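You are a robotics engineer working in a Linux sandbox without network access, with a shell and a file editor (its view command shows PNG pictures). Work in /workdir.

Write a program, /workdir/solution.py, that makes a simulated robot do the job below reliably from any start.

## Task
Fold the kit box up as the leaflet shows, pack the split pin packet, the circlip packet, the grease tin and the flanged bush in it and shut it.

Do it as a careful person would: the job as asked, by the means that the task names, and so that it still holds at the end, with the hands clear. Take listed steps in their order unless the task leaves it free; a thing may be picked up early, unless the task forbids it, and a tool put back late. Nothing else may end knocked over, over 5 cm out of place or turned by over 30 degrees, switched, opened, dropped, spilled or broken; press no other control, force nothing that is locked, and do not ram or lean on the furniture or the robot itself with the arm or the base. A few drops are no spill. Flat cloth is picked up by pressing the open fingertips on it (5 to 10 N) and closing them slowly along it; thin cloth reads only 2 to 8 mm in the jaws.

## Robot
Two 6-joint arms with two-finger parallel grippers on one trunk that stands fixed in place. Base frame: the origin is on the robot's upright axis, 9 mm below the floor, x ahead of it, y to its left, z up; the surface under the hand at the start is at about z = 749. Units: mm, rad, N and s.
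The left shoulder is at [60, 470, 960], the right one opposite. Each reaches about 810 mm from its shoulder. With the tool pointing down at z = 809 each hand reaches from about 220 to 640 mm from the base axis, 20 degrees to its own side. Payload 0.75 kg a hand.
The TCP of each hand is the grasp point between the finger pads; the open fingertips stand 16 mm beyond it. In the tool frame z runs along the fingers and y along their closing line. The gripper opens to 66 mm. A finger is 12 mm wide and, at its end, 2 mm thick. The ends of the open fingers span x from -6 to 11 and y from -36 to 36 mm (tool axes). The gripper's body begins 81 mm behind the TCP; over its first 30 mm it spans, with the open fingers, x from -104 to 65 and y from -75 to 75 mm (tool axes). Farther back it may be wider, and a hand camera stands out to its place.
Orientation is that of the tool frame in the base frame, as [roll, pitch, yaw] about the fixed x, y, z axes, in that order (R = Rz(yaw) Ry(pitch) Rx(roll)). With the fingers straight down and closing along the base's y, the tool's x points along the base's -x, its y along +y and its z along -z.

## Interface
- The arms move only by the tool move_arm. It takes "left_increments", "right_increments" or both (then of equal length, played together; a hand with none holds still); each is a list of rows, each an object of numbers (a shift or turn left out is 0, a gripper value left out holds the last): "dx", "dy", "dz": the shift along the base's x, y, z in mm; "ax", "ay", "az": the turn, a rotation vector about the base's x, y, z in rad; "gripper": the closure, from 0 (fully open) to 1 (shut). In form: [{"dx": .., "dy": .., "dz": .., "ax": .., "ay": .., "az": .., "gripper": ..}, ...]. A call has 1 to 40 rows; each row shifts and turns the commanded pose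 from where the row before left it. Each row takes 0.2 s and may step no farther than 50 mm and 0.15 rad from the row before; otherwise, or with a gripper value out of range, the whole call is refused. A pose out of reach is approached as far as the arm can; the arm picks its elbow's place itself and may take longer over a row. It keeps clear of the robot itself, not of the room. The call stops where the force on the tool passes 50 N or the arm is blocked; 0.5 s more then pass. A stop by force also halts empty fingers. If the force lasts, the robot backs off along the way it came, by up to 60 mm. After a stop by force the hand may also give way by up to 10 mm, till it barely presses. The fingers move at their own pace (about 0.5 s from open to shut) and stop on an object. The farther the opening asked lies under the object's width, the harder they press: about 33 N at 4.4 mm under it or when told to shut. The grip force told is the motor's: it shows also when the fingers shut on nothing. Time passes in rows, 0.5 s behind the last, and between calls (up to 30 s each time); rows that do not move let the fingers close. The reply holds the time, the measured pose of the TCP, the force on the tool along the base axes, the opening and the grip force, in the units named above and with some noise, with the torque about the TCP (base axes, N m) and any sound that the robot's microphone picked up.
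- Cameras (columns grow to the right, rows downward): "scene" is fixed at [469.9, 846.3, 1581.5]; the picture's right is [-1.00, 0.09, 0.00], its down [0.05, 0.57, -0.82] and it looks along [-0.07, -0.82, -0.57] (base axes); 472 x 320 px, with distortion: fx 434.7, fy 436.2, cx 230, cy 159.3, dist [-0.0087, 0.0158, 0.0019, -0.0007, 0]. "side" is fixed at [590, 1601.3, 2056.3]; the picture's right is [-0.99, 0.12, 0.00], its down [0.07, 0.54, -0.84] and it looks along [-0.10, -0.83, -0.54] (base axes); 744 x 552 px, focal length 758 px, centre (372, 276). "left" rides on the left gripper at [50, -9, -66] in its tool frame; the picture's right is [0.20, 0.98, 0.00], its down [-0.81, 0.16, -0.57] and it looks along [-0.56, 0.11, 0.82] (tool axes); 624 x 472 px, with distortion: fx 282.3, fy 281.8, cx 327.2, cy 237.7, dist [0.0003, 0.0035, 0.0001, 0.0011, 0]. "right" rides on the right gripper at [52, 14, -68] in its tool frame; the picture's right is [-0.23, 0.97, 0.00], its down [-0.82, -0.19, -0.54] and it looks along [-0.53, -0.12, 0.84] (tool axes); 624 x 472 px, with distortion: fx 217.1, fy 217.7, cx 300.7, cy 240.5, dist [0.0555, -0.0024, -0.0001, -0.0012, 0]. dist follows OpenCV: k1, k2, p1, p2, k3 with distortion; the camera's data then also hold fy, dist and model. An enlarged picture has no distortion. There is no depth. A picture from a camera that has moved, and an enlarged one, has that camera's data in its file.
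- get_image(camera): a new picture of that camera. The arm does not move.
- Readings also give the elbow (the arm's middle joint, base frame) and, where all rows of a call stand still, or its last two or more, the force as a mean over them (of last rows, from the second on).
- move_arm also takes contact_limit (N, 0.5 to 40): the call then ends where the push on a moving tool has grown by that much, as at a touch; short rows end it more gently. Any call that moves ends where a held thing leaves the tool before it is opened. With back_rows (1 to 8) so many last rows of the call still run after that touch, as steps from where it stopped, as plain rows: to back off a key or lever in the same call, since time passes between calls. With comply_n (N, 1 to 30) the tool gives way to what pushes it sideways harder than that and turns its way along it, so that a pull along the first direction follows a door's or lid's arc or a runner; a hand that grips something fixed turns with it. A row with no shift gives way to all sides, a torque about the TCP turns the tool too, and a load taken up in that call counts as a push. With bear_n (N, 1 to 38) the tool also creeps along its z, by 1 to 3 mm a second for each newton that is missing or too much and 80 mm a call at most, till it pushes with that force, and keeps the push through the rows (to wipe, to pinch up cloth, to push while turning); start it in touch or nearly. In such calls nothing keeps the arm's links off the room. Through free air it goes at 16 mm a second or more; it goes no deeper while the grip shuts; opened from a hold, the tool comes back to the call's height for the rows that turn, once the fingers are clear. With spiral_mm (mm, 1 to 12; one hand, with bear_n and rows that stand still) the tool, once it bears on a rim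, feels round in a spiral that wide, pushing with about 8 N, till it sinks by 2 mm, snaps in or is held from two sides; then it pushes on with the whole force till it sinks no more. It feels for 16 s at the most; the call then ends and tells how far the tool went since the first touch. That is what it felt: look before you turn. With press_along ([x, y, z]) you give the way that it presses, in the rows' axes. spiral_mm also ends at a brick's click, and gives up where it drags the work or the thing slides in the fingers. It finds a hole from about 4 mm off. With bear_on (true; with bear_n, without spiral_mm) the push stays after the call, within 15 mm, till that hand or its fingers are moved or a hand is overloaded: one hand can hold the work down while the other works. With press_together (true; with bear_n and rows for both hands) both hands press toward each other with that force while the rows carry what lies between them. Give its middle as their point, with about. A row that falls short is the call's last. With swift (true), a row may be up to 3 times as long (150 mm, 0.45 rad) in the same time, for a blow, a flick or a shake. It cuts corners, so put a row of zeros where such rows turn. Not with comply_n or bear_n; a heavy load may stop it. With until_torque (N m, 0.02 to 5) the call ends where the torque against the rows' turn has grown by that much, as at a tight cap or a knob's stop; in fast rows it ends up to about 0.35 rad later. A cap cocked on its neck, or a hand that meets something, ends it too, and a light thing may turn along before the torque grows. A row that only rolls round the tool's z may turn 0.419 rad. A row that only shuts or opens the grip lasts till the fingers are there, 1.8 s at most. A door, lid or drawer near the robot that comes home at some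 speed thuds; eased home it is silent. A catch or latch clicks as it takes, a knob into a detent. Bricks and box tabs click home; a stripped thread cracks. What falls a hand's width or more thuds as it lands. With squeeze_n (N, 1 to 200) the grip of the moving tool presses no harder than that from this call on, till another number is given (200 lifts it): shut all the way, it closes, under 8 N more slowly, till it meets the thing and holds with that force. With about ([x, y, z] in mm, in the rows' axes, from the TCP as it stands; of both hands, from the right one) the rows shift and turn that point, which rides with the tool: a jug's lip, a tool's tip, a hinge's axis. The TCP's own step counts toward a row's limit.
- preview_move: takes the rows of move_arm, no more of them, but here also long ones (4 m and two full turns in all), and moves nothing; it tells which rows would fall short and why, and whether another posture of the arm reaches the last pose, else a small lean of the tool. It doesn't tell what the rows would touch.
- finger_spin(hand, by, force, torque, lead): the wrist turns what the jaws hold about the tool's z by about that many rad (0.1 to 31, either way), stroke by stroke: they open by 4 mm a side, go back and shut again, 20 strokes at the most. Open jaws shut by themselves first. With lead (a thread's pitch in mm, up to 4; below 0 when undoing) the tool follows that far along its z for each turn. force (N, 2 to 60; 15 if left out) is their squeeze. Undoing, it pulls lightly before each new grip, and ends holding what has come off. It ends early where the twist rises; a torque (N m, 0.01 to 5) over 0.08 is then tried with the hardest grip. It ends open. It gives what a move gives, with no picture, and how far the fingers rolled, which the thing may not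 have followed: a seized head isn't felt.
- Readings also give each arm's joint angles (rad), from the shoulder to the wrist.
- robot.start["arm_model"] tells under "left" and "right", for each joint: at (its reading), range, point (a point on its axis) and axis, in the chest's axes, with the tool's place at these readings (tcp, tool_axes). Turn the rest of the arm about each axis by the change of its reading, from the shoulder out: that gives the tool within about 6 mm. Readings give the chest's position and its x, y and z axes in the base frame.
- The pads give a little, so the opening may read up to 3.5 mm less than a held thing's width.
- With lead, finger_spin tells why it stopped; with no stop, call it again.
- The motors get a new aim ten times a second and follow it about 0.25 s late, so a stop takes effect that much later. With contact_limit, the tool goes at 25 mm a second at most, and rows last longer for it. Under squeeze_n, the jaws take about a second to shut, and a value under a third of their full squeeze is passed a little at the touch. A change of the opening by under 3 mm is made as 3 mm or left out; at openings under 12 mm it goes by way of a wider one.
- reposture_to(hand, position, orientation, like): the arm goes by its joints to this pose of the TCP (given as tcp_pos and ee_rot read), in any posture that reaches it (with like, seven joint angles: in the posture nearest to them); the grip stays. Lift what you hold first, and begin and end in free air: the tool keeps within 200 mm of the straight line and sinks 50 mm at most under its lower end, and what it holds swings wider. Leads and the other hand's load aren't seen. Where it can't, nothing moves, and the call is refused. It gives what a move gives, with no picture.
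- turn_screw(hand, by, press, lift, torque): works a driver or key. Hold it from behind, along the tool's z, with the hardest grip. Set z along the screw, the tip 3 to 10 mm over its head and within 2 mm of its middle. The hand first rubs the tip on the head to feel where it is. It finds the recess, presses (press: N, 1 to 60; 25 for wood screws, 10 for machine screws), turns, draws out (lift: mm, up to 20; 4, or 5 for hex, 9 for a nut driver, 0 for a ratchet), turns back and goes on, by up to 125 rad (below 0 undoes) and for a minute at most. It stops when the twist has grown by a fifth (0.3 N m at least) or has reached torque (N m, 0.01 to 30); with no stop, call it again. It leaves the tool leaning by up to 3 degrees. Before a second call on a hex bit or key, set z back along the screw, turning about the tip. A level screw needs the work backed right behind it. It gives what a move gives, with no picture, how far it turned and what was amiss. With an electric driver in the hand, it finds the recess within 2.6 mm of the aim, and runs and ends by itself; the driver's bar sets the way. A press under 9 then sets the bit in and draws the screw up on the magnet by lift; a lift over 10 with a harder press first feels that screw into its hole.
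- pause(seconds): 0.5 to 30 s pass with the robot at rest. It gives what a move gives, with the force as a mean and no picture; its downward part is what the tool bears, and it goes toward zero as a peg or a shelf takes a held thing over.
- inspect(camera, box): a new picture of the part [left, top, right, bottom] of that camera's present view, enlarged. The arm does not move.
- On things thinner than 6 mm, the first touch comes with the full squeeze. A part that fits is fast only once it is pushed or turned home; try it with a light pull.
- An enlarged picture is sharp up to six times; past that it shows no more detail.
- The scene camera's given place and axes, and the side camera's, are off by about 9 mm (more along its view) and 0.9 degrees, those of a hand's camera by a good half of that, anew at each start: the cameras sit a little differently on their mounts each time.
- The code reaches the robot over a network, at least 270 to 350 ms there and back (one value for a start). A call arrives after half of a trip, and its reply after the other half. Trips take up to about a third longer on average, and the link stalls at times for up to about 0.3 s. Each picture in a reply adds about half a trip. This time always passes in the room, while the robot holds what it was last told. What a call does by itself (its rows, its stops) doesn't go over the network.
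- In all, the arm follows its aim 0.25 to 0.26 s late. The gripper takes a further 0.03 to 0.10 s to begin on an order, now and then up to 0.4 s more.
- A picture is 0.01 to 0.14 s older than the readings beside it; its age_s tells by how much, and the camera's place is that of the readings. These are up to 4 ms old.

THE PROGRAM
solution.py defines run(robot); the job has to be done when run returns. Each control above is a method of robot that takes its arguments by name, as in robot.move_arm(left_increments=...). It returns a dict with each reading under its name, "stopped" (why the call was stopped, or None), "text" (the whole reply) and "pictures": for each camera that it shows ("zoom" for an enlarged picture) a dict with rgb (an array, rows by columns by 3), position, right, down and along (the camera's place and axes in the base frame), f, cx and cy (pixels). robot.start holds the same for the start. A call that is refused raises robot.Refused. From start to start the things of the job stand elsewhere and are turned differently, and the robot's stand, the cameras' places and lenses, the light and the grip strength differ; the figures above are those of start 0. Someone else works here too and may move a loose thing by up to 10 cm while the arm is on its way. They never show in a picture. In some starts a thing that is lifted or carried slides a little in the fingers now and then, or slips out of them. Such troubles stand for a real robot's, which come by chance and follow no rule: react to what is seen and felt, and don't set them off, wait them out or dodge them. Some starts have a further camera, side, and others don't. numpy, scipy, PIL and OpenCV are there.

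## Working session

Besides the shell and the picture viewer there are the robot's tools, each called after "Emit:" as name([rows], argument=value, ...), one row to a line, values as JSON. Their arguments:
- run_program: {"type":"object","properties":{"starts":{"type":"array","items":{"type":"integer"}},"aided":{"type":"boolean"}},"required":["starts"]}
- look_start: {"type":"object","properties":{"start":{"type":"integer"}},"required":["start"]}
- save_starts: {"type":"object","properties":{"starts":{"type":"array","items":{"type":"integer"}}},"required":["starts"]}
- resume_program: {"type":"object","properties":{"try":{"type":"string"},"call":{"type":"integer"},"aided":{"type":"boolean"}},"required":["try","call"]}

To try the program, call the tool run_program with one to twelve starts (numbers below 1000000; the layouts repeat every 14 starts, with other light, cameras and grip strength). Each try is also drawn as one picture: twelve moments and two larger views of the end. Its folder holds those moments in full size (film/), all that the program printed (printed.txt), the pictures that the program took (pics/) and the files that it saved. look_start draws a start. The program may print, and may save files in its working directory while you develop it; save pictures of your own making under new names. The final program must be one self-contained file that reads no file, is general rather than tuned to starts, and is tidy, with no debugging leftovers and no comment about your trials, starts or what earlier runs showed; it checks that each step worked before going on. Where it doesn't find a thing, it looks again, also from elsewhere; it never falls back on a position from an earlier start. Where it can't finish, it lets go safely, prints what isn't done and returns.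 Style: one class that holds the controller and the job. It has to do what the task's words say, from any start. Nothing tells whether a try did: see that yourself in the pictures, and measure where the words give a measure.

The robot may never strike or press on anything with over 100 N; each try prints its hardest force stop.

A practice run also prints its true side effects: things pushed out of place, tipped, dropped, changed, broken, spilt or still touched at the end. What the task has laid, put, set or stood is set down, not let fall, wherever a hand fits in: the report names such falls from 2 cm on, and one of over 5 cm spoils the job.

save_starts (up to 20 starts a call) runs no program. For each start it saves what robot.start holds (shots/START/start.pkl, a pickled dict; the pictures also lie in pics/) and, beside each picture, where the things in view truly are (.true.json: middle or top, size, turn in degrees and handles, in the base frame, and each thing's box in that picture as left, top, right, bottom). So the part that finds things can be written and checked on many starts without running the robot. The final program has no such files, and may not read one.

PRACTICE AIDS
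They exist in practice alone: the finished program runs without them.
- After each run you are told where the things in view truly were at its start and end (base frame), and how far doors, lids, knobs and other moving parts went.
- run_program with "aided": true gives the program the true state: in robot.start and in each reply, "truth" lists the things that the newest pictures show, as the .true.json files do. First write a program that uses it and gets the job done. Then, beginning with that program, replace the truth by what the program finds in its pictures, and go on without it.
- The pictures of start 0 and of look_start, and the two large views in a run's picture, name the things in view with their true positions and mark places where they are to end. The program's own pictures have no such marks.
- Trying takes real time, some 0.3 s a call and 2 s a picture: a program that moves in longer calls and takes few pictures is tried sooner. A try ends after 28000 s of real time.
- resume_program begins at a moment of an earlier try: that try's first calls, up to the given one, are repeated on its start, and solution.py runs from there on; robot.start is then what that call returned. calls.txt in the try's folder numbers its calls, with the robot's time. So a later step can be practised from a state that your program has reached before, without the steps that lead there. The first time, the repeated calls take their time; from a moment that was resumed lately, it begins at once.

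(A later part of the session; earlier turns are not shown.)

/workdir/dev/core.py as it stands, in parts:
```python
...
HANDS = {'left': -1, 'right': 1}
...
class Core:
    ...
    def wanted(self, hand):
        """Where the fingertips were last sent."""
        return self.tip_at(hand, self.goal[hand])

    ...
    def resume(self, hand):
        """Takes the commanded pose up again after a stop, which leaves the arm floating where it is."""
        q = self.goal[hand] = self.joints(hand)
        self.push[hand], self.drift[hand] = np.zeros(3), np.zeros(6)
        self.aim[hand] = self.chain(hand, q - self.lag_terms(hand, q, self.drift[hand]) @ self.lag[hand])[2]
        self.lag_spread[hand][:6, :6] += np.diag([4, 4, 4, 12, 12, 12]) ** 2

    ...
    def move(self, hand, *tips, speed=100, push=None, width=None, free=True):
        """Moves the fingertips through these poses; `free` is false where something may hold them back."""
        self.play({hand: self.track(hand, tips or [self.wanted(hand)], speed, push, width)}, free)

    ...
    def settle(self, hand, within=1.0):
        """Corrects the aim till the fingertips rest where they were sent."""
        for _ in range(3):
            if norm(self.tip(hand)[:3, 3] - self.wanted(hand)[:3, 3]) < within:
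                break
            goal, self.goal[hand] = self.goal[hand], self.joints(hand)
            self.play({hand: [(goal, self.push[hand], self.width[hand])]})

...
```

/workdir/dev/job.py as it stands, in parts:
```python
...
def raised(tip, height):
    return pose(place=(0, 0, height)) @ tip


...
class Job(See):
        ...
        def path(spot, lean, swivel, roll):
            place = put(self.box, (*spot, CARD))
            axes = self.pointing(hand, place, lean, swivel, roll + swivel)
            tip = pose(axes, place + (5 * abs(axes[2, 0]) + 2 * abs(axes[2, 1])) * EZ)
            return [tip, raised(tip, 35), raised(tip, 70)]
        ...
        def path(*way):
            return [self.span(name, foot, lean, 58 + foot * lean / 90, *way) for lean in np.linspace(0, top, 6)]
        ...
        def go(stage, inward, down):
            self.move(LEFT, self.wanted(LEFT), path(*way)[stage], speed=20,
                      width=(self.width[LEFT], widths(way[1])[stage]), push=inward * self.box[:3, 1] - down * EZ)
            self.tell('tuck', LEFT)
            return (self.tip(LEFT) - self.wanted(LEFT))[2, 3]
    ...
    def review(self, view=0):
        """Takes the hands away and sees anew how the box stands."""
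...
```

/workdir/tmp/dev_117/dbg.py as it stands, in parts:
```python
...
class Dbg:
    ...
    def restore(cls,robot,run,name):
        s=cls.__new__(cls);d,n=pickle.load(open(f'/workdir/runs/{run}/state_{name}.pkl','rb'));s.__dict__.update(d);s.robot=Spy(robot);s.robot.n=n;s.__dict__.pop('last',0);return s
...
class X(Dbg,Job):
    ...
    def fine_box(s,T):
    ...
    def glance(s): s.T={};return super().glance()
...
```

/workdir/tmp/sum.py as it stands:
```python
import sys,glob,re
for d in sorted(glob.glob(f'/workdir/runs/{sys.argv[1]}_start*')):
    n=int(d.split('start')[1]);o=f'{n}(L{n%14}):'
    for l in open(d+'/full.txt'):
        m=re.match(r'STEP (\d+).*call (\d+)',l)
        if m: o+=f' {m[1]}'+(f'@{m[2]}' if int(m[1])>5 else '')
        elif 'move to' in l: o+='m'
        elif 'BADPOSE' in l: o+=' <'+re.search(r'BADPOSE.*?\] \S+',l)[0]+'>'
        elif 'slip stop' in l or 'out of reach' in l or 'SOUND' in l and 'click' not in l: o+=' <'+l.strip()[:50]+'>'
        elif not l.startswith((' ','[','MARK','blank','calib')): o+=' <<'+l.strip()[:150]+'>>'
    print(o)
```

```bash
cd /workdir; python tmp/sum.py 118; sed -n 325,480p runs/117_start307/calls.txt | awk '{printf "%s:%s%s ", $1, int($2), substr($4,1,1)}'; echo; ls runs/117_start307/pics | grep png | tr '\n' ' '; cat tmp/mont.py
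```

```text
307(L13): 0 1 2 3 4m 5m 6@225m 7@262m 8@297 9@332m 10@403m 11@457 12@500 13@548 14@579 15@603 16@627 17@648m <<DONE {'lid': 93, 'back': 88, 'Rw': 98, 'Rs': 89, 'top': 90, 'Rfe': 90, 'flap': 87, 'Lw': 99, 'inner': 90, 'front': 89, 'Rbe': 89}>>
315(L7): 0 1 2m 3 4m 5 6@220 7@231m 8@265m 9@310m <slip stop 12> 10@411m 11@467 12@511 13@558 14@585 15@610 16@632 17@657mm <<DONE {'Rbe': 89, 'Rw': 98, 'lid': 92, 'back': 87, 'Rs': 89, 'top': 84, 'Rfe': 90, 'Lbe': 89, 'flap': 88, 'inner': 95}>>
316(L8): 0 1 2m 3 4 5 6@210 7@223m 8@259 9@296 10@362 11@412 12@458m 13@521 14@560 15@592 16@619 17@645 <<DONE {'Rbe': 89, 'back': 88, 'lid': 93, 'Rw': 99, 'Rs': 89, 'Lbe': 89, 'Lw': 100, 'top': 87, 'Rfe': 90}>>
317(L9): 0 1 2m 3 4 5 6@203 7@215m 8@252 9@286 <slip stop 17> 10@352 11@397 12@441m 13@497 14@531m 15@575 16@604 16@617 17@649 <<DONE {'Rbe': 89, 'back': 87, 'Rw': 99, 'Rs': 89, 'lid': 92, 'Lbe': 89, 'Rfe': 90, 'top': 88, 'Lfe': 90}>>
325:762i 326:762i 327:763g 328:763g 329:790m 330:791m 331:792m 332:793m 333:795m 334:799m 335:802m 336:803m 337:806m 338:807m 339:809m 340:810i 341:810i 342:811g 343:827m 344:830m 345:831m 346:832m 347:833m 348:835m 349:835i 350:835i 351:836g 352:844m 353:846m 354:847m 355:848m 356:849m 357:852m 358:855m 359:859m 360:861m 361:862m 362:864m 363:865i 364:865i 365:866g 366:866g 367:873m 368:874m 369:878m 370:880m 371:880i 372:881i 373:882g 374:882g 375:888m 376:891m 377:893m 378:895m 379:897m 380:897i 381:898i 382:898g 383:903m 384:905m 385:908m 386:909m 387:910m 388:912m 389:913m 390:915m 391:916m 392:918m 393:919m 394:921m 395:922m 396:924m 397:926m 398:928m 399:930m 400:932m 401:935m 402:937m 403:937i 404:937i 405:938g 406:942m 407:950m 408:952m 409:953m 410:955m 411:956m 412:958m 413:959m 414:961m 415:962m 416:963m 417:965m 418:966m 419:968m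 420:969m 421:970m 422:972m 423:973m 424:974m 425:976m 426:978m 427:979m 428:981m 429:984m 430:984i 431:984i 432:985g 433:985g 434:995m 435:997m 436:998m 437:999m 438:1000m 439:1005m 440:1006m 441:1007i 442:1007i 443:1008g 444:1010m 445:1012m 446:1013m 447:1014m 448:1015m 449:1015g 450:1028m 451:1030m 452:1031m 453:1032m 454:1033m 455:1035m 456:1036m 457:1037i 458:1037i 459:1038g 460:1047m 461:1049m 462:1051m 463:1052m 464:1055m 465:1058m 466:1059m 467:1061m 468:1062i 469:1062i 470:1063g 471:1063g 472:1067m 473:1069m 474:1071m 475:1073m 476:1074m 477:1077m 478:1077i 479:1078i 480:1078g 
000_left.png 000_right.png 000_scene.png 000_side.png 001_left.png 002_right.png 004_right.png 005_scene.png 006_side.png 010_right.png 014_right.png 018_right.png 022_right.png 026_right.png 030_right.png 034_right.png 038_right.png 041_right.png 047_left.png 051_left.png 055_left.png 058_left.png 062_left.png 066_left.png 070_left.png 073_left.png 077_left.png 083_zoom.png 084_zoom.png 103_zoom.png 104_zoom.png 105_right.png 119_zoom.png 120_zoom.png 121_right.png 136_zoom.png 137_zoom.png 138_right.png 157_zoom.png 158_zoom.png 159_right.png 173_zoom.png 174_zoom.png 175_right.png 187_zoom.png 188_zoom.png 189_right.png 197_zoom.png 198_zoom.png 199_right.png 220_zoom.png 221_zoom.png 223_left.png 224_right.png 237_zoom.png 238_zoom.png 239_right.png 259_zoom.png 260_zoom.png 261_right.png 275_zoom.png 276_zoom.png 278_right.png 295_zoom.png 296_zoom.png 297_left.png 298_right.png 315_zoom.png 316_zoom.png 317_right.png 339_zoom.png 340_zoom.png 341_left.png 342_right.png 375_zoom.png 376_zoom.png 377_left.png 378_right.png 391_zoom.png 392_zoom.png 393_right.png 401_zoom.png 402_zoom.png 403_right.png 415_zoom.png 416_zoom.png 417_left.png 418_right.png 424_zoom.png 425_zoom.png 426_left.png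 427_right.png 433_zoom.png 434_zoom.png 435_left.png 457_zoom.png 458_zoom.png 459_left.png 485_zoom.png 486_zoom.png 487_left.png 488_right.png 496_zoom.png 497_zoom.png 498_right.png 504_right.png 513_zoom.png 514_zoom.png 515_right.png 524_zoom.png 525_zoom.png 526_left.png 527_right.png 534_zoom.png 535_zoom.png 536_left.png 537_right.png 549_zoom.png 550_zoom.png 551_right.png 557_right.png 565_zoom.png 566_zoom.png 567_right.png 573_zoom.png 574_zoom.png 575_right.png 585_zoom.png 586_zoom.png 587_left.png 588_right.png 603_zoom.png 604_zoom.png 605_left.png 606_right.png 608_zoom.png 609_zoom.png 610_left.png 611_right.png 613_zoom.png 614_zoom.png 615_left.png 616_right.png 637_zoom.png 638_zoom.png 639_left.png 640_right.png 649_zoom.png 650_zoom.png 651_right.png 654_right.png 665_zoom.png 666_zoom.png 667_right.png 672_zoom.png 673_zoom.png 674_right.png 684_zoom.png 685_zoom.png 686_left.png 687_right.png 694_zoom.png 695_zoom.png 696_left.png 697_right.png 709_zoom.png 710_zoom.png 711_right.png 714_right.png 727_zoom.png 728_zoom.png 729_right.png 741_zoom.png 742_zoom.png 743_right.png 747_right.png 754_zoom.png 755_zoom.png 756_right.png 766_zoom.png 767_zoom.png 768_left.png 769_right.png 776_zoom.png 777_zoom.png 778_left.png 779_right.png 786_zoom.png 787_zoom.png 788_right.png 791_right.png 797_zoom.png 798_zoom.png 799_right.png 808_zoom.png 809_zoom.png 810_left.png 811_right.png 818_zoom.png 819_zoom.png 820_left.png 821_right.png 828_zoom.png 829_zoom.png 830_right.png 834_right.png 842_zoom.png 843_zoom.png 844_right.png 854_zoom.png 855_zoom.png 856_left.png 857_right.png 864_zoom.png 865_zoom.png 866_left.png 867_right.png 877_zoom.png 878_zoom.png 879_right.png 882_right.png import sys
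from PIL import Image, ImageDraw
def mont(fs,out,n=3,s=1.0,label=True):
    ims=[Image.open(f).convert('RGB') for f in fs]
    ims=[im.resize((int(im.size[0]*s),int(im.size[1]*s)),Image.LANCZOS) for im in ims]
    w=max(i.size[0] for i in ims);h=max(i.size[1] for i in ims)
    W=Image.new('RGB',(w*n,h*((len(ims)+n-1)//n)))
    for i,im in enumerate(ims):
        W.paste(im,((i%n)*w,(i//n)*h))
        if label: ImageDraw.Draw(W).text(((i%n)*w+3,(i//n)*h+3),fs[i].replace('runs/','').replace('pics/','')[-40:],fill=(255,255,0))
    W.save(out)
if __name__=='__main__':
    mont(sys.argv[4:],sys.argv[1],int(sys.argv[2]),float(sys.argv[3]))
```

```bash
cd /workdir; cd runs/117_start307/pics; python /workdir/tmp/mont.py /workdir/tmp/m.png 4 0.5 375_zoom.png 391_zoom.png 401_zoom.png 415_zoom.png 424_zoom.png 433_zoom.png 457_zoom.png 485_zoom.png 496_zoom.png 513_zoom.png 524_zoom.png 534_zoom.png; python -c "
from PIL import Image;print(Image.open('/workdir/tmp/m.png').size)"
```

```text
(944, 477)
```

View /workdir/tmp/m.png

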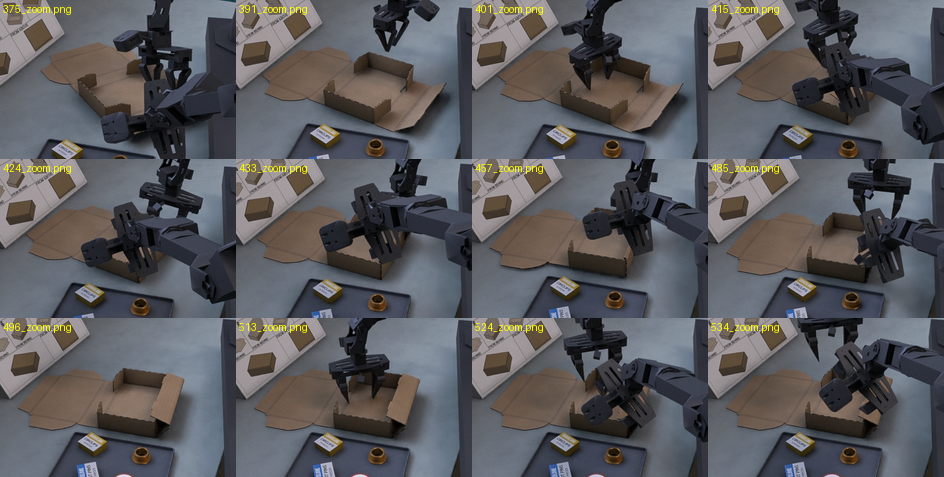

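```bash
cd /workdir; sed -n 88,123p dev/dbg.py | cut -c1-250; cd runs/117_start307/pics; python /workdir/tmp/mont.py /workdir/tmp/m.png 4 0.6 496_zoom.png 524_zoom.png 534_zoom.png 549_zoom.png 585_zoom.png 603_zoom.png 637_zoom.png 649_zoom.png 684_zoom.png 709_zoom.png 727_zoom.png 741_zoom.png 766_zoom.png 786_zoom.png 808_zoom.png 828_zoom.png
```

```text
    def fine_box(s,T):
        F={NAMES[n[8:]]:t['now'] for n,t in T.items() if n[8:] in NAMES};fr=s.frames({**s.fold,**F});A=[];B=[]
        if 'kit box' in T: A.append((0,0));B.append(T['kit box']['centre'][:2])
        for n,t in T.items():
            k=NAMES.get(n[8:]);p=k
            while p and p!='floor' and p in F: p=PANELS[p][0]
            if k and p=='floor': A.append(put(fr[PANELS[k][0]],(*PANELS[k][1],1.5))[:2]);B.append(t['pivot'][:2])
        if len(A)<3: return None,F
        A=np.array(A)@[1,1j];B=np.array(B)@[1,1j];a=np.angle(((B-B.mean())*np.conj(A-A.mean())).sum());c=B.mean()-A.mean()*np.exp(1j*a)
        return pose(rz(a),(c.real,c.imag,s.box[2,3])),F
    def true_box(s):
        b=s.truth().get('kit box');return None if b is None else pose(rz(rad(b['yaw'])),(*b['centre'][:2],s.box[2,3]+b['centre'][2]-s.__dict__.setdefault('z0',b['centre'][2])))
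    def anchor(s): s.off=s.box@inv(s.fine_box(s.T)[0]);s.true_box()
    def look(s,expect=(),place=None):
        s.fold.update(expect)
        if place is not None: s.box=place
        if s.dry: return
        shots=s.glance();B,F=s.fine_box(s.T);B=None if B is None else s.off@B
        s.log('look',shots,expect=dict(expect),B=B,F=F)
        st=s.box,s.fold;share=s.fit(shots,list(expect));s.judge('look %.2f'%share,B,F)
        if share<.12: s.box,s.fold=st;raise RuntimeError('the box is not where it should be')
    def glance(s): s.T={};return super().glance()
    def refit(s,shots):
        B,F=s.fine_box(s.T);B=None if B is None else s.off@B
        s.log('review',shots,expect={},B=B,F=F);super().refit(shots);s.judge('review',B,F)
    def judge(s,o,B,F):
        if B is not None:
            d=inv(B)@s.box
            if s.apart(B,s.box)>5:
                o+=' BADPOSE %s %.1f'%(d[:2,3],deg(heading(d)))
                if not s.trust: s.box=B
        for k,v in F.items():
            if abs(v-s.fold[k])>6 and k not in s.fast:
                o+=' BAD %s %.0f/%.0f'%(short(k),s.fold[k],v)
                if not s.trust: s.fold[k]=v
        s.robot.last=dict(s.robot.last,truth=list(s.T.values()));s.tell(o)
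```

View /workdir/tmp/m.png

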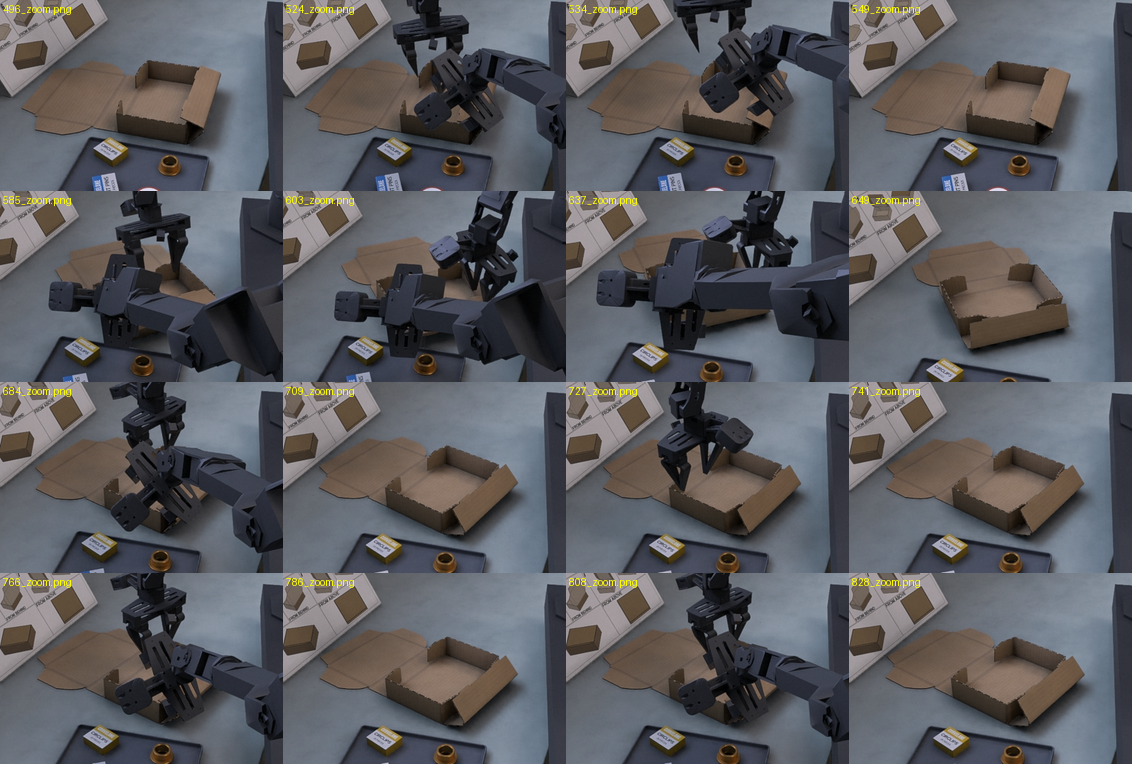

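```bash
cd /workdir; cat > tmp/drv_res.py <<'EOF'
import sys,os;sys.path[:0]=['/workdir/dev']
from dbg import *
@guarded
def run(robot):
    s=X.restore(robot,'118_start307','332');s.now=robot.start;s.faults=(RuntimeError,ValueError,robot.Refused)
    s.most=3;s.last=10;s.told={}
    for h in HANDS: s.resume(h);s.width[h]=s.now[h+'_gripper_width']
    for h in HANDS: s.move(h,raised(s.wanted(h),5));s.settle(h)
    s.glance();B,F=s.fine_box(s.T);print(F);s.box=s.off@B;s.fold.update(job.PINCHED)
    s.review();s.go()
import job
EOF
cp tmp/drv_res.py solution.py; grep -n "def guarded" -A8 dev/dbg.py; grep -n "^class X" -A3 dev/dbg.py; awk '$4=="get_image"{print $1}' runs/117_start307/calls.txt | tail -50 | tr '\n' ' '
```

```text
67:def guarded(f):
68-    def run(robot):
69-        import sys
70-        out=sys.stdout;sys.stdout=open('full.txt','w')
71-        inner(robot)
72-        sys.stdout.close();sys.stdout=out
73-        print(''.join([l[:160] for l in open('full.txt') if not l.startswith((' ','[','MARK','STEP','blank','calib'))][-4:]))
74-    def inner(robot):
75-        try: f(robot)
81:class X(Dbg,Job):
82-    trust=True
83-    def log(s,tag,shots,**k):
84-        S=[{**{a:b for a,b in x.items() if a not in('tan','hue','light','rgb','free')},'png':cv2.imencode('.png',np.dstack([x['rgb'],x['free'].astype('u1')]))[1]} for x in shots]
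480 481 494 500 510 517 529 530 546 547 551 552 556 557 579 580 591 594 606 613 625 626 635 636 649 652 667 680 684 693 705 706 715 716 724 727 735 746 747 756 757 765 769 779 791 792 801 802 813 816 
```

Emit:
resume_program(try="117_start307", call=449, aided=true)

```text
start 307: the program ran to its end; ended at 1423 s after 207 calls; force stops 0; side effects: none; picture: runs/119_start307/film.png
truly, at the start (base frame, mm): kit box middle [362.0, -285.0, 732.0], turned -101.0 degrees; split pin packet middle [444.0, 26.0, 744.0], turned -66.0 degrees; kit box inside top [364.0, -285.0, 733.0], turned -101.0 degrees; circlip packet middle [462.0, -73.0, 743.0], turned 149.0 degrees; grease tin middle [371.0, 33.0, 743.0], turned -152.0 degrees; flanged bush middle [349.0, -57.0, 743.0], turned -143.0 degrees; service kit tray middle [405.0, -4.0, 737.0], turned -95.0 degrees; kit box back wall middle [457.0, -304.0, 732.0], turned to -0.0 degrees (shut 90.0, open 0.0); kit box right side middle [337.0, -408.0, 732.0], turned to 0.0 degrees (shut 90.0, open 0.0); kit box front wall middle [268.0, -265.0, 732.0], turned to -0.0 degrees (shut 90.0, open 0.0); kit box right back ear middle [431.0, -427.0, 732.0], turned to 0.0 degrees (shut 90.0, open 0.0); kit box left side middle [387.0, -161.0, 732.0], turned to 0.0 degrees (shut 90.0, open 0.0); kit box wall top middle [241.0, -260.0, 732.0], turned to -0.0 degrees (shut 90.0, open 0.0); kit box left back ear middle [481.0, -180.0, 732.0], turned to 0.0 degrees (shut 90.0, open 0.0); kit box lid middle [546.0, -322.0, 732.0], turned to 0.0 degrees (shut 90.0, open 0.0); kit box right front ear middle [242.0, -389.0, 732.0], turned to -0.0 degrees (shut 90.0, open 0.0)
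truly, at the end (base frame, mm): kit box middle [380.0, -260.0, 732.0], turned -115.0 degrees; split pin packet middle [444.0, 26.0, 744.0], turned -66.0 degrees; kit box inside top [382.0, -260.0, 733.0], turned -115.0 degrees; circlip packet middle [462.0, -73.0, 743.0], turned 149.0 degrees; grease tin middle [371.0, 33.0, 743.0], turned -152.0 degrees; flanged bush middle [349.0, -57.0, 743.0], turned -143.0 degrees; kit box inner wall middle [309.0, -227.0, 784.0], turned to 71.3 degrees (shut 90.0, open 0.0); kit box right back ear middle [415.0, -359.0, 757.0], turned to 78.8 degrees (shut 90.0, open 0.0); kit box right side middle [337.0, -353.0, 756.0], turned to 87.8 degrees (shut 90.0, open 0.0); kit box wall top middle [288.0, -217.0, 774.0], turned to 40.0 degrees (shut 90.0, open 0.0); kit box left back ear middle [478.0, -223.0, 757.0], turned to 79.2 degrees (shut 90.0, open 0.0); kit box right front ear middle [285.0, -296.0, 757.0], turned to 85.6 degrees (shut 90.0, open 0.0); kit box back wall middle [467.0, -300.0, 732.0], turned to 0.0 degrees (shut 90.0, open 0.0); kit box left side middle [423.0, -167.0, 756.0], turned to 88.5 degrees (shut 90.0, open 0.0); kit box front wall middle [301.0, -223.0, 751.0], turned to 51.9 degrees (shut 90.0, open 0.0); kit box left front ear middle [347.0, -164.0, 757.0], turned to 86.2 degrees (shut 90.0, open 0.0)
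truly, parts that move: kit box back wall turns from 90 (shut) to 0 (open) degrees: -0 at the start, -1.9 to 1.7 on the way, 0 at the end; kit box right side turns from 90 (shut) to 0 (open) degrees: 0 at the start, 0 to 147.5 on the way, 87.8 at the end; kit box front wall turns from 90 (shut) to 0 (open) degrees: -0 at the start, -1.6 to 91.4 on the way, 51.9 at the end; kit box right back ear turns from 90 (shut) to 0 (open) degrees: 0 at the start, -27.6 to 137.1 on the way, 78.8 at the end; kit box left side turns from 90 (shut) to 0 (open) degrees: 0 at the start, 0 to 147.9 on the way, 88.5 at the end; kit box wall top turns from 90 (shut) to 0 (open) degrees: -0 at the start, -0.2 to 70.8 on the way, 40 at the end; kit box left back ear turns from 90 (shut) to 0 (open) degrees: 0 at the start, -27.8 to 137.5 on the way, 79.2 at the end; kit box lid turns from 90 (shut) to 0 (open) degrees: 0 at the start, 0 to 0.9 on the way, 0.9 at the end
lock the front wall: the front wall is not up
lock the front wall: the front wall is not up
lock the front wall: the front wall is not up
ERROR SystemError('enough') [('run', 10), ('go', 129), ('work', 1415), ('begin', 127)]
```

```bash
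cd /workdir; grep -v choose runs/119_start307/full.txt | cut -c1-230; grep choose runs/119_start307/full.txt | sed -n '1,30p' | cut -c1-60 | paste - - 
```

```text
{'inner': 71.3, ('back ear', 1): 78.9, ('side', 1): 87.8, 'top': 40.0, ('back ear', -1): 79.2, ('front ear', 1): 85.6, ('side', -1): 88.2, 'front': 51.9, 'back': -0.0, ('front ear', -1): 86.0}
[349] look 0.64 BAD inner 81/71 BAD top 34/40: box[-2 -1 0] y-0 t0 Lbe=79 Lfe=86 Ls=88 Rbe=79 Rfe=86 Rs=88 front=52 inner=71 top=40
[362] review: box[-1 0 0] y0 t0
STEP 9 lock the front wall t=1052 call 362
  short 0.0
  short 0.0
[372] look 0.51: box[1 0 0] y-0 t0
[379] front: box[1 0 0] y-0 t0 | l [-80.2 -56.2 74.4] e[-2.2 5.2 0.5] F[-4 -3 1] w66 g0 | r [24.2 23.6 2.4] e[ 2.2 -1.5 -0.6] F[ 3 0 31] w66 g0
[380] front: box[1 0 0] y-0 t0 front=58 inner=75 top=42 | l [-87.9 -28.8 71.9] e[-9.9 12.4 -3.9] F[5 2 3] w66 g0 | r [24.2 23.6 2.4] e[ 2.2 -1.5 -0.6] F[ 2 1 32] w66 g0
[381] front: box[1 0 0] y-0 t0 | l [-90.3 -28.3 70. ] e[-2.3 1.5 -1.9] F[4 0 8] w65 g0 | r [24.2 23.6 2.4] e[ 2.3 -1.5 -0.6] F[ 2 1 32] w66 g0
[387] look 0.56 BAD top 55/42: box[ 0 -1 0] y-0 t0 Rfe=87 inner=77
[387] front: box[ 0 -1 0] y-0 t0 | l [-91.8 -28.8 69.6] e[-2.6 1.5 -2.3] F[3 1 8] w65 g0
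lock the front wall: the front wall is not up
[397] look 0.63 BAD inner 80/71 BAD top 31/40: box[0 0 0] y-0 t0 Rfe=86 front=52 inner=71 top=40
[412] review BAD inner 79/71: box[0 0 0] y-0 t0
STEP 9 lock the front wall t=1154 call 412
  short -0.0
  short -0.0
   move to [ 386. -248.] -115 [5, (28, 6)]
[417] carried: box[13 -7 0] y-19 t0 Rfe=84 Rs=86 | r [123.4 -3.4 29.8] e[-1. 1.1 0.3] F[-1 3 -2] w2 g18
[422] look 0.67 BAD Rfe 90/84 BAD inner 78/71: box[0 0 0] y-0 t0
[430] look 0.69 BAD Rfe 90/84: box[ 0 -1 0] y-0 t0
[438] front: box[-1 -1 0] y-0 t0 Rfe=86 front=66 | l [-86. -69.3 82.9] e[-1. 0.7 0.6] F[-2 -4 2] w66 g0 | r [19.5 9.5 2.6] e[-0.3 0. -0.4] F[ 1 3 30] w66 g0
[439] front: box[-1 -1 0] y-0 t0 Rfe=90 | l [-88.9 -48.1 83.8] e[-3.9 2.1 -1.4] F[4 2 3] w65 g0 | r [19.6 9.5 2.6] e[-0.3 0. -0.4] F[ 2 3 30] w66 g0
[440] front: box[-1 -1 0] y-0 t0 Rfe=86 front=62 inner=74 | l [-89.7 -50.9 81.5] e[-0.8 -1.7 -2.3] F[4 3 7] w65 g0 | r [19.5 9.4 2.6] e[-0.3 -0.1 -0.4] F[ 2 3 31] w66 g0
[446] look 0.59: box[0 0 0] y-0 t0 top=42
[446] front: box[0 0 0] y-0 t0 | l [-88.7 -49.5 81.3] e[-1. -1.7 -2.4] F[2 2 4] w65 g0
lock the front wall: the front wall is not up
[456] look 0.30 BAD front 60/52 BAD Lbe 46/79: box[-1 1 7] y-0 t3 Rs=88 front=52 inner=71 top=40
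[472] review BAD Rs 80/88 BAD inner 80/71 BAD top 19/40 BAD front 60/52 BAD Lbe 70/79 BAD Lfe 97/86: box[-2 -1 7] y0 t3
STEP 9 lock the front wall t=1278 call 472
  short 0.0
  short 0.0
   move to [ 386. -260.] -115 [-11, (28, 9)]
[477] carried: box[38 18 2] y0 t2 Rfe=80 Rs=79 back=2 inner=69 | r [143.4 19. 28.8] e[-2.3 -0.7 -0.3] F[-3 1 0] w2 g21
[482] look 0.59 BAD Rfe 90/80 BAD inner 89/69 BAD top 19/39 BAD Lbe 70/79 BAD Lfe 97/86: box[0 1 0] y0 t0 back=-0
   move to [ 386. -260.] -115 [-11, (28, 9)]
[489] carried: box[0 5 0] y-2 t0 Ls=90 | r [-103. 8.6 30.5] e[-3.1 -2.1 1. ] F[ 3 -3 2] w2 g20
[494] look 0.61 BAD Lfe 97/86 BAD Lbe 70/79 BAD inner 88/69 BAD top 19/39 BAD Rfe 90/80: box[-1 -2 0] y0 t0
[502] look 0.56 BAD Lbe 71/79 BAD inner 88/69 BAD Rfe 90/80 BAD top 19/39 BAD Lfe 97/86: box[-1 -1 0] y-0 t0
[508] front: box[-1 -1 0] y-0 t0 | l [-76.4 -66.5 78.2] e[-3. 2.9 -1.1] F[-4 -4 2] w66 g0 | r [20.6 25.4 2.3] e[ 0.4 -0.2 -0.7] F[ 2 3 28] w65 g0
[509] front: box[-1 -1 0] y-0 t0 Ls=88 Rfe=96 front=64 | l [-78.8 -48.2 81.3] e[-4.9 2.2 -1.4] F[4 3 4] w65 g0 | r [20.6 25.4 2.3] e[ 0.4 -0.2 -0.7] F[ 2 4 25] w65 g0
[510] front: box[-1 -1 0] y-0 t0 Rfe=92 Rs=87 front=58 inner=75 top=42 | l [-79.5 -51.7 76.8] e[-0.7 -2.5 -4.5] F[4 1 5] w65 g0 | r [20.6 25.4 2.3] e[ 0.4 -0.2 -0.7] F[ 2 4 26] w65 g0
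[516] look 0.62 BAD Lfe 97/87 BAD inner 84/76 BAD top 29/43: box[1 0 0] y0 t0
[516] front: box[1 0 0] y0 t0 | l [-78.3 -51.1 76.5] e[-0.9 -2.6 -4.8] F[3 3 5] w65 g0
lock the front wall: the front wall is not up
[526] look 0.59 BAD Lfe 97/86 BAD inner 84/71 BAD top 29/40: box[1 1 0] y0 t0 Rfe=86 front=52 inner=71 top=40
[539] review BAD Lfe 97/86: box[-1 -1 0] y0 t0
STEP 9 lock the front wall t=1422 call 539
ERROR SystemError('enough') [('run', 10), ('go', 129), ('work', 1415), ('begin', 127)]
   choose r (0, 0) 18	   choose r (-1, 55, 0, 0) 18
   choose l (-85, 35, 0, -20, -15) 8	   choose r ((20, 25), 0, -60, 0) 18
   choose r (0, 0) 18	   choose r (('side', 1), 40, -1, 0) 18
   choose r (1, 70, 0, -8) 15	   choose l (-85, 50, 10, -20, 0) 9
   choose r ((20, 10), 0, -60, 0) 17	   choose r (0, 0) 18
   choose r (('side', 1), 0, -1, 0) 17	   choose r (('side', -1), 0, -1, 0) 18
   choose r (-1, 55, 0, 8) 15	   choose l (-85, 40, 10, 0, -30) 11
   choose r ((20, 25), 0, -60, 0) 18	   choose r (0, 0) 18
```

```bash
cd /workdir; cp tmp/sol_117.py solution.py; wc solution.py; ls runs | tail -20; grep -n "def " dev/job.py | head -100
```

```text
  2371  15657 131452 solution.py
116_start302
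116_start303
116_start305
117_start306
117_start307
117_start308
117_start309
117_start310
117_start311
117_start312
117_start313
117_start314
117_start315
117_start316
117_start317
118_start307
118_start315
118_start316
118_start317
119_start307
20:def ray(angle):
24:def held(point, lean=0, flip=1, slant=0):
29:def raised(tip, height):
33:def backed(tip, way):
37:def ranked(*choices):
43:def costs(values, rate=0, best=0):
59:    def crease(self, name, along=0, fold=None):
66:    def pointing(self, hand, place, lean, swivel, roll):
71:    def arm_cloud(self, hand, q=None, width=None):
78:    def card_cloud(self, without=(), fold=None):
86:    def room(self, hand, q, width, rigid, card):
112:    def mind_platform(self, folds):
121:    def check_grip(self, hand, low, high):
125:    def postures(self, hand, tips, q=None):
130:    def choose(self, hand, path, options, width=OPEN, rigid=None, card=(), need=-4):
155:    def reach(self, hand, tip, width, height=40):
178:    def away(self, hand):
181:    def lift(self, hand, height=60):
185:    def swept(self, hand, tips, width):
188:    def stand(self, hand, spots, width, rigid=None, card=None):
190:        def path(spot, lean, swivel, roll):
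200:    def press(self, hand, tip, width, force=14):
205:    def ease(self, hand, most=33):
210:    def shift(self, target):
226:    def span(self, name, foot, lean, width, flip, along, slant):
231:    def catch(self, name, length, foot, way):
254:    def prise(self, name, length, alongs, top=36):
258:        def path(*way):
276:    def undercut(self, name, length, alongs):
281:        def path(flip, along, side):
297:    def bend(self, name, length, final, alongs, then=()):
302:        def closing(now, flip, along, slant, lean):
308:        def turning(fold, flip, along, slant):
312:        def path(*way):
330:    def let_back(self, name, way, radius):
341:    def overfold(self, name, alongs, foot, stages, seconds):
345:        def path(*way):
358:    def raise_side(self, name):
366:    def square_side(self, name):
376:    def pressing(self, hand):
379:    def clear(self, hand):
386:    def pair(self, hand, path, options, width, rigid, card, partner):
404:    def team_up(self, hand, path, options, width, spots, moving, folds, stance=0, later=NOTHING):
419:    def fold_ear(self, name):
425:        def path(flip, radius, slant):
448:    def follow(self, tip):
452:    def start_front(self):
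456:        def sweep(along, lean, slant, twist):
460:        def hold(*way):
464:        def partner(clouds):
508:    def push_front(self):
524:        def path(along, first, more, slant, twist):
559:    def leaning(self, spots, overhang, skew, least=40):
561:        def path(spot, lean, swivel, roll):
576:    def lean_on(self, *where):
580:    def hooking(self, rigid=None):
585:        def path(flip, along, slant, twist):
593:    def hook(self, tips):
622:    def pinch(self, tips, anew):
645:    def press_ridge(self, planned):
669:    def fold_front(self):
681:    def lock(self, tips, planned, anew):
698:    def check_lock(self):
703:    def handles(self):
708:    def carry(self, target):
710:        def path(name, along, flip, slant):
731:    def hold_wall(self):
736:    def fold_wing(self, name):
749:    def raise_back(self):
776:    def lower_lid(self):
787:        def by_top(along, rake, lean, roll):
797:        def by_wall(lean, swivel, roll):
825:    def back_up(self, along):
827:        def path(flip):
838:    def tuck(self):
844:        def widths(lean):
848:        def path(along, lean, slant):
854:        def go(stage, inward, down):
883:    def press_lid(self):
885:        def path(spot, lean, roll):
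906:    def shut(self):
917:    def rehearse(self, action, box):
929:    def margins(self, boxes, points):
939:    def shortfall(self, boxes, wishes):
944:    def crowding(self, boxes, gap):
955:    def best_place(self, steps):
988:    def apart(boxes, box):
992:    def relocate(self, steps):
1010:    def map_things(self, tray=True):
1018:    def survey(self):
1042:    def look_round(self):
1050:    def find_rests(self):
1067:    def take_stock(self, shots):
1081:    def parts_on(self, where, shot):
1094:    def hover(self, hand, place, distance, view=0):
1096:        def path(lean, roll):
1104:    def near(part, others, gap=15):
1107:    def nearest(self, place):
1110:    def scan(self):
1134:    def fallen_in(self):
```

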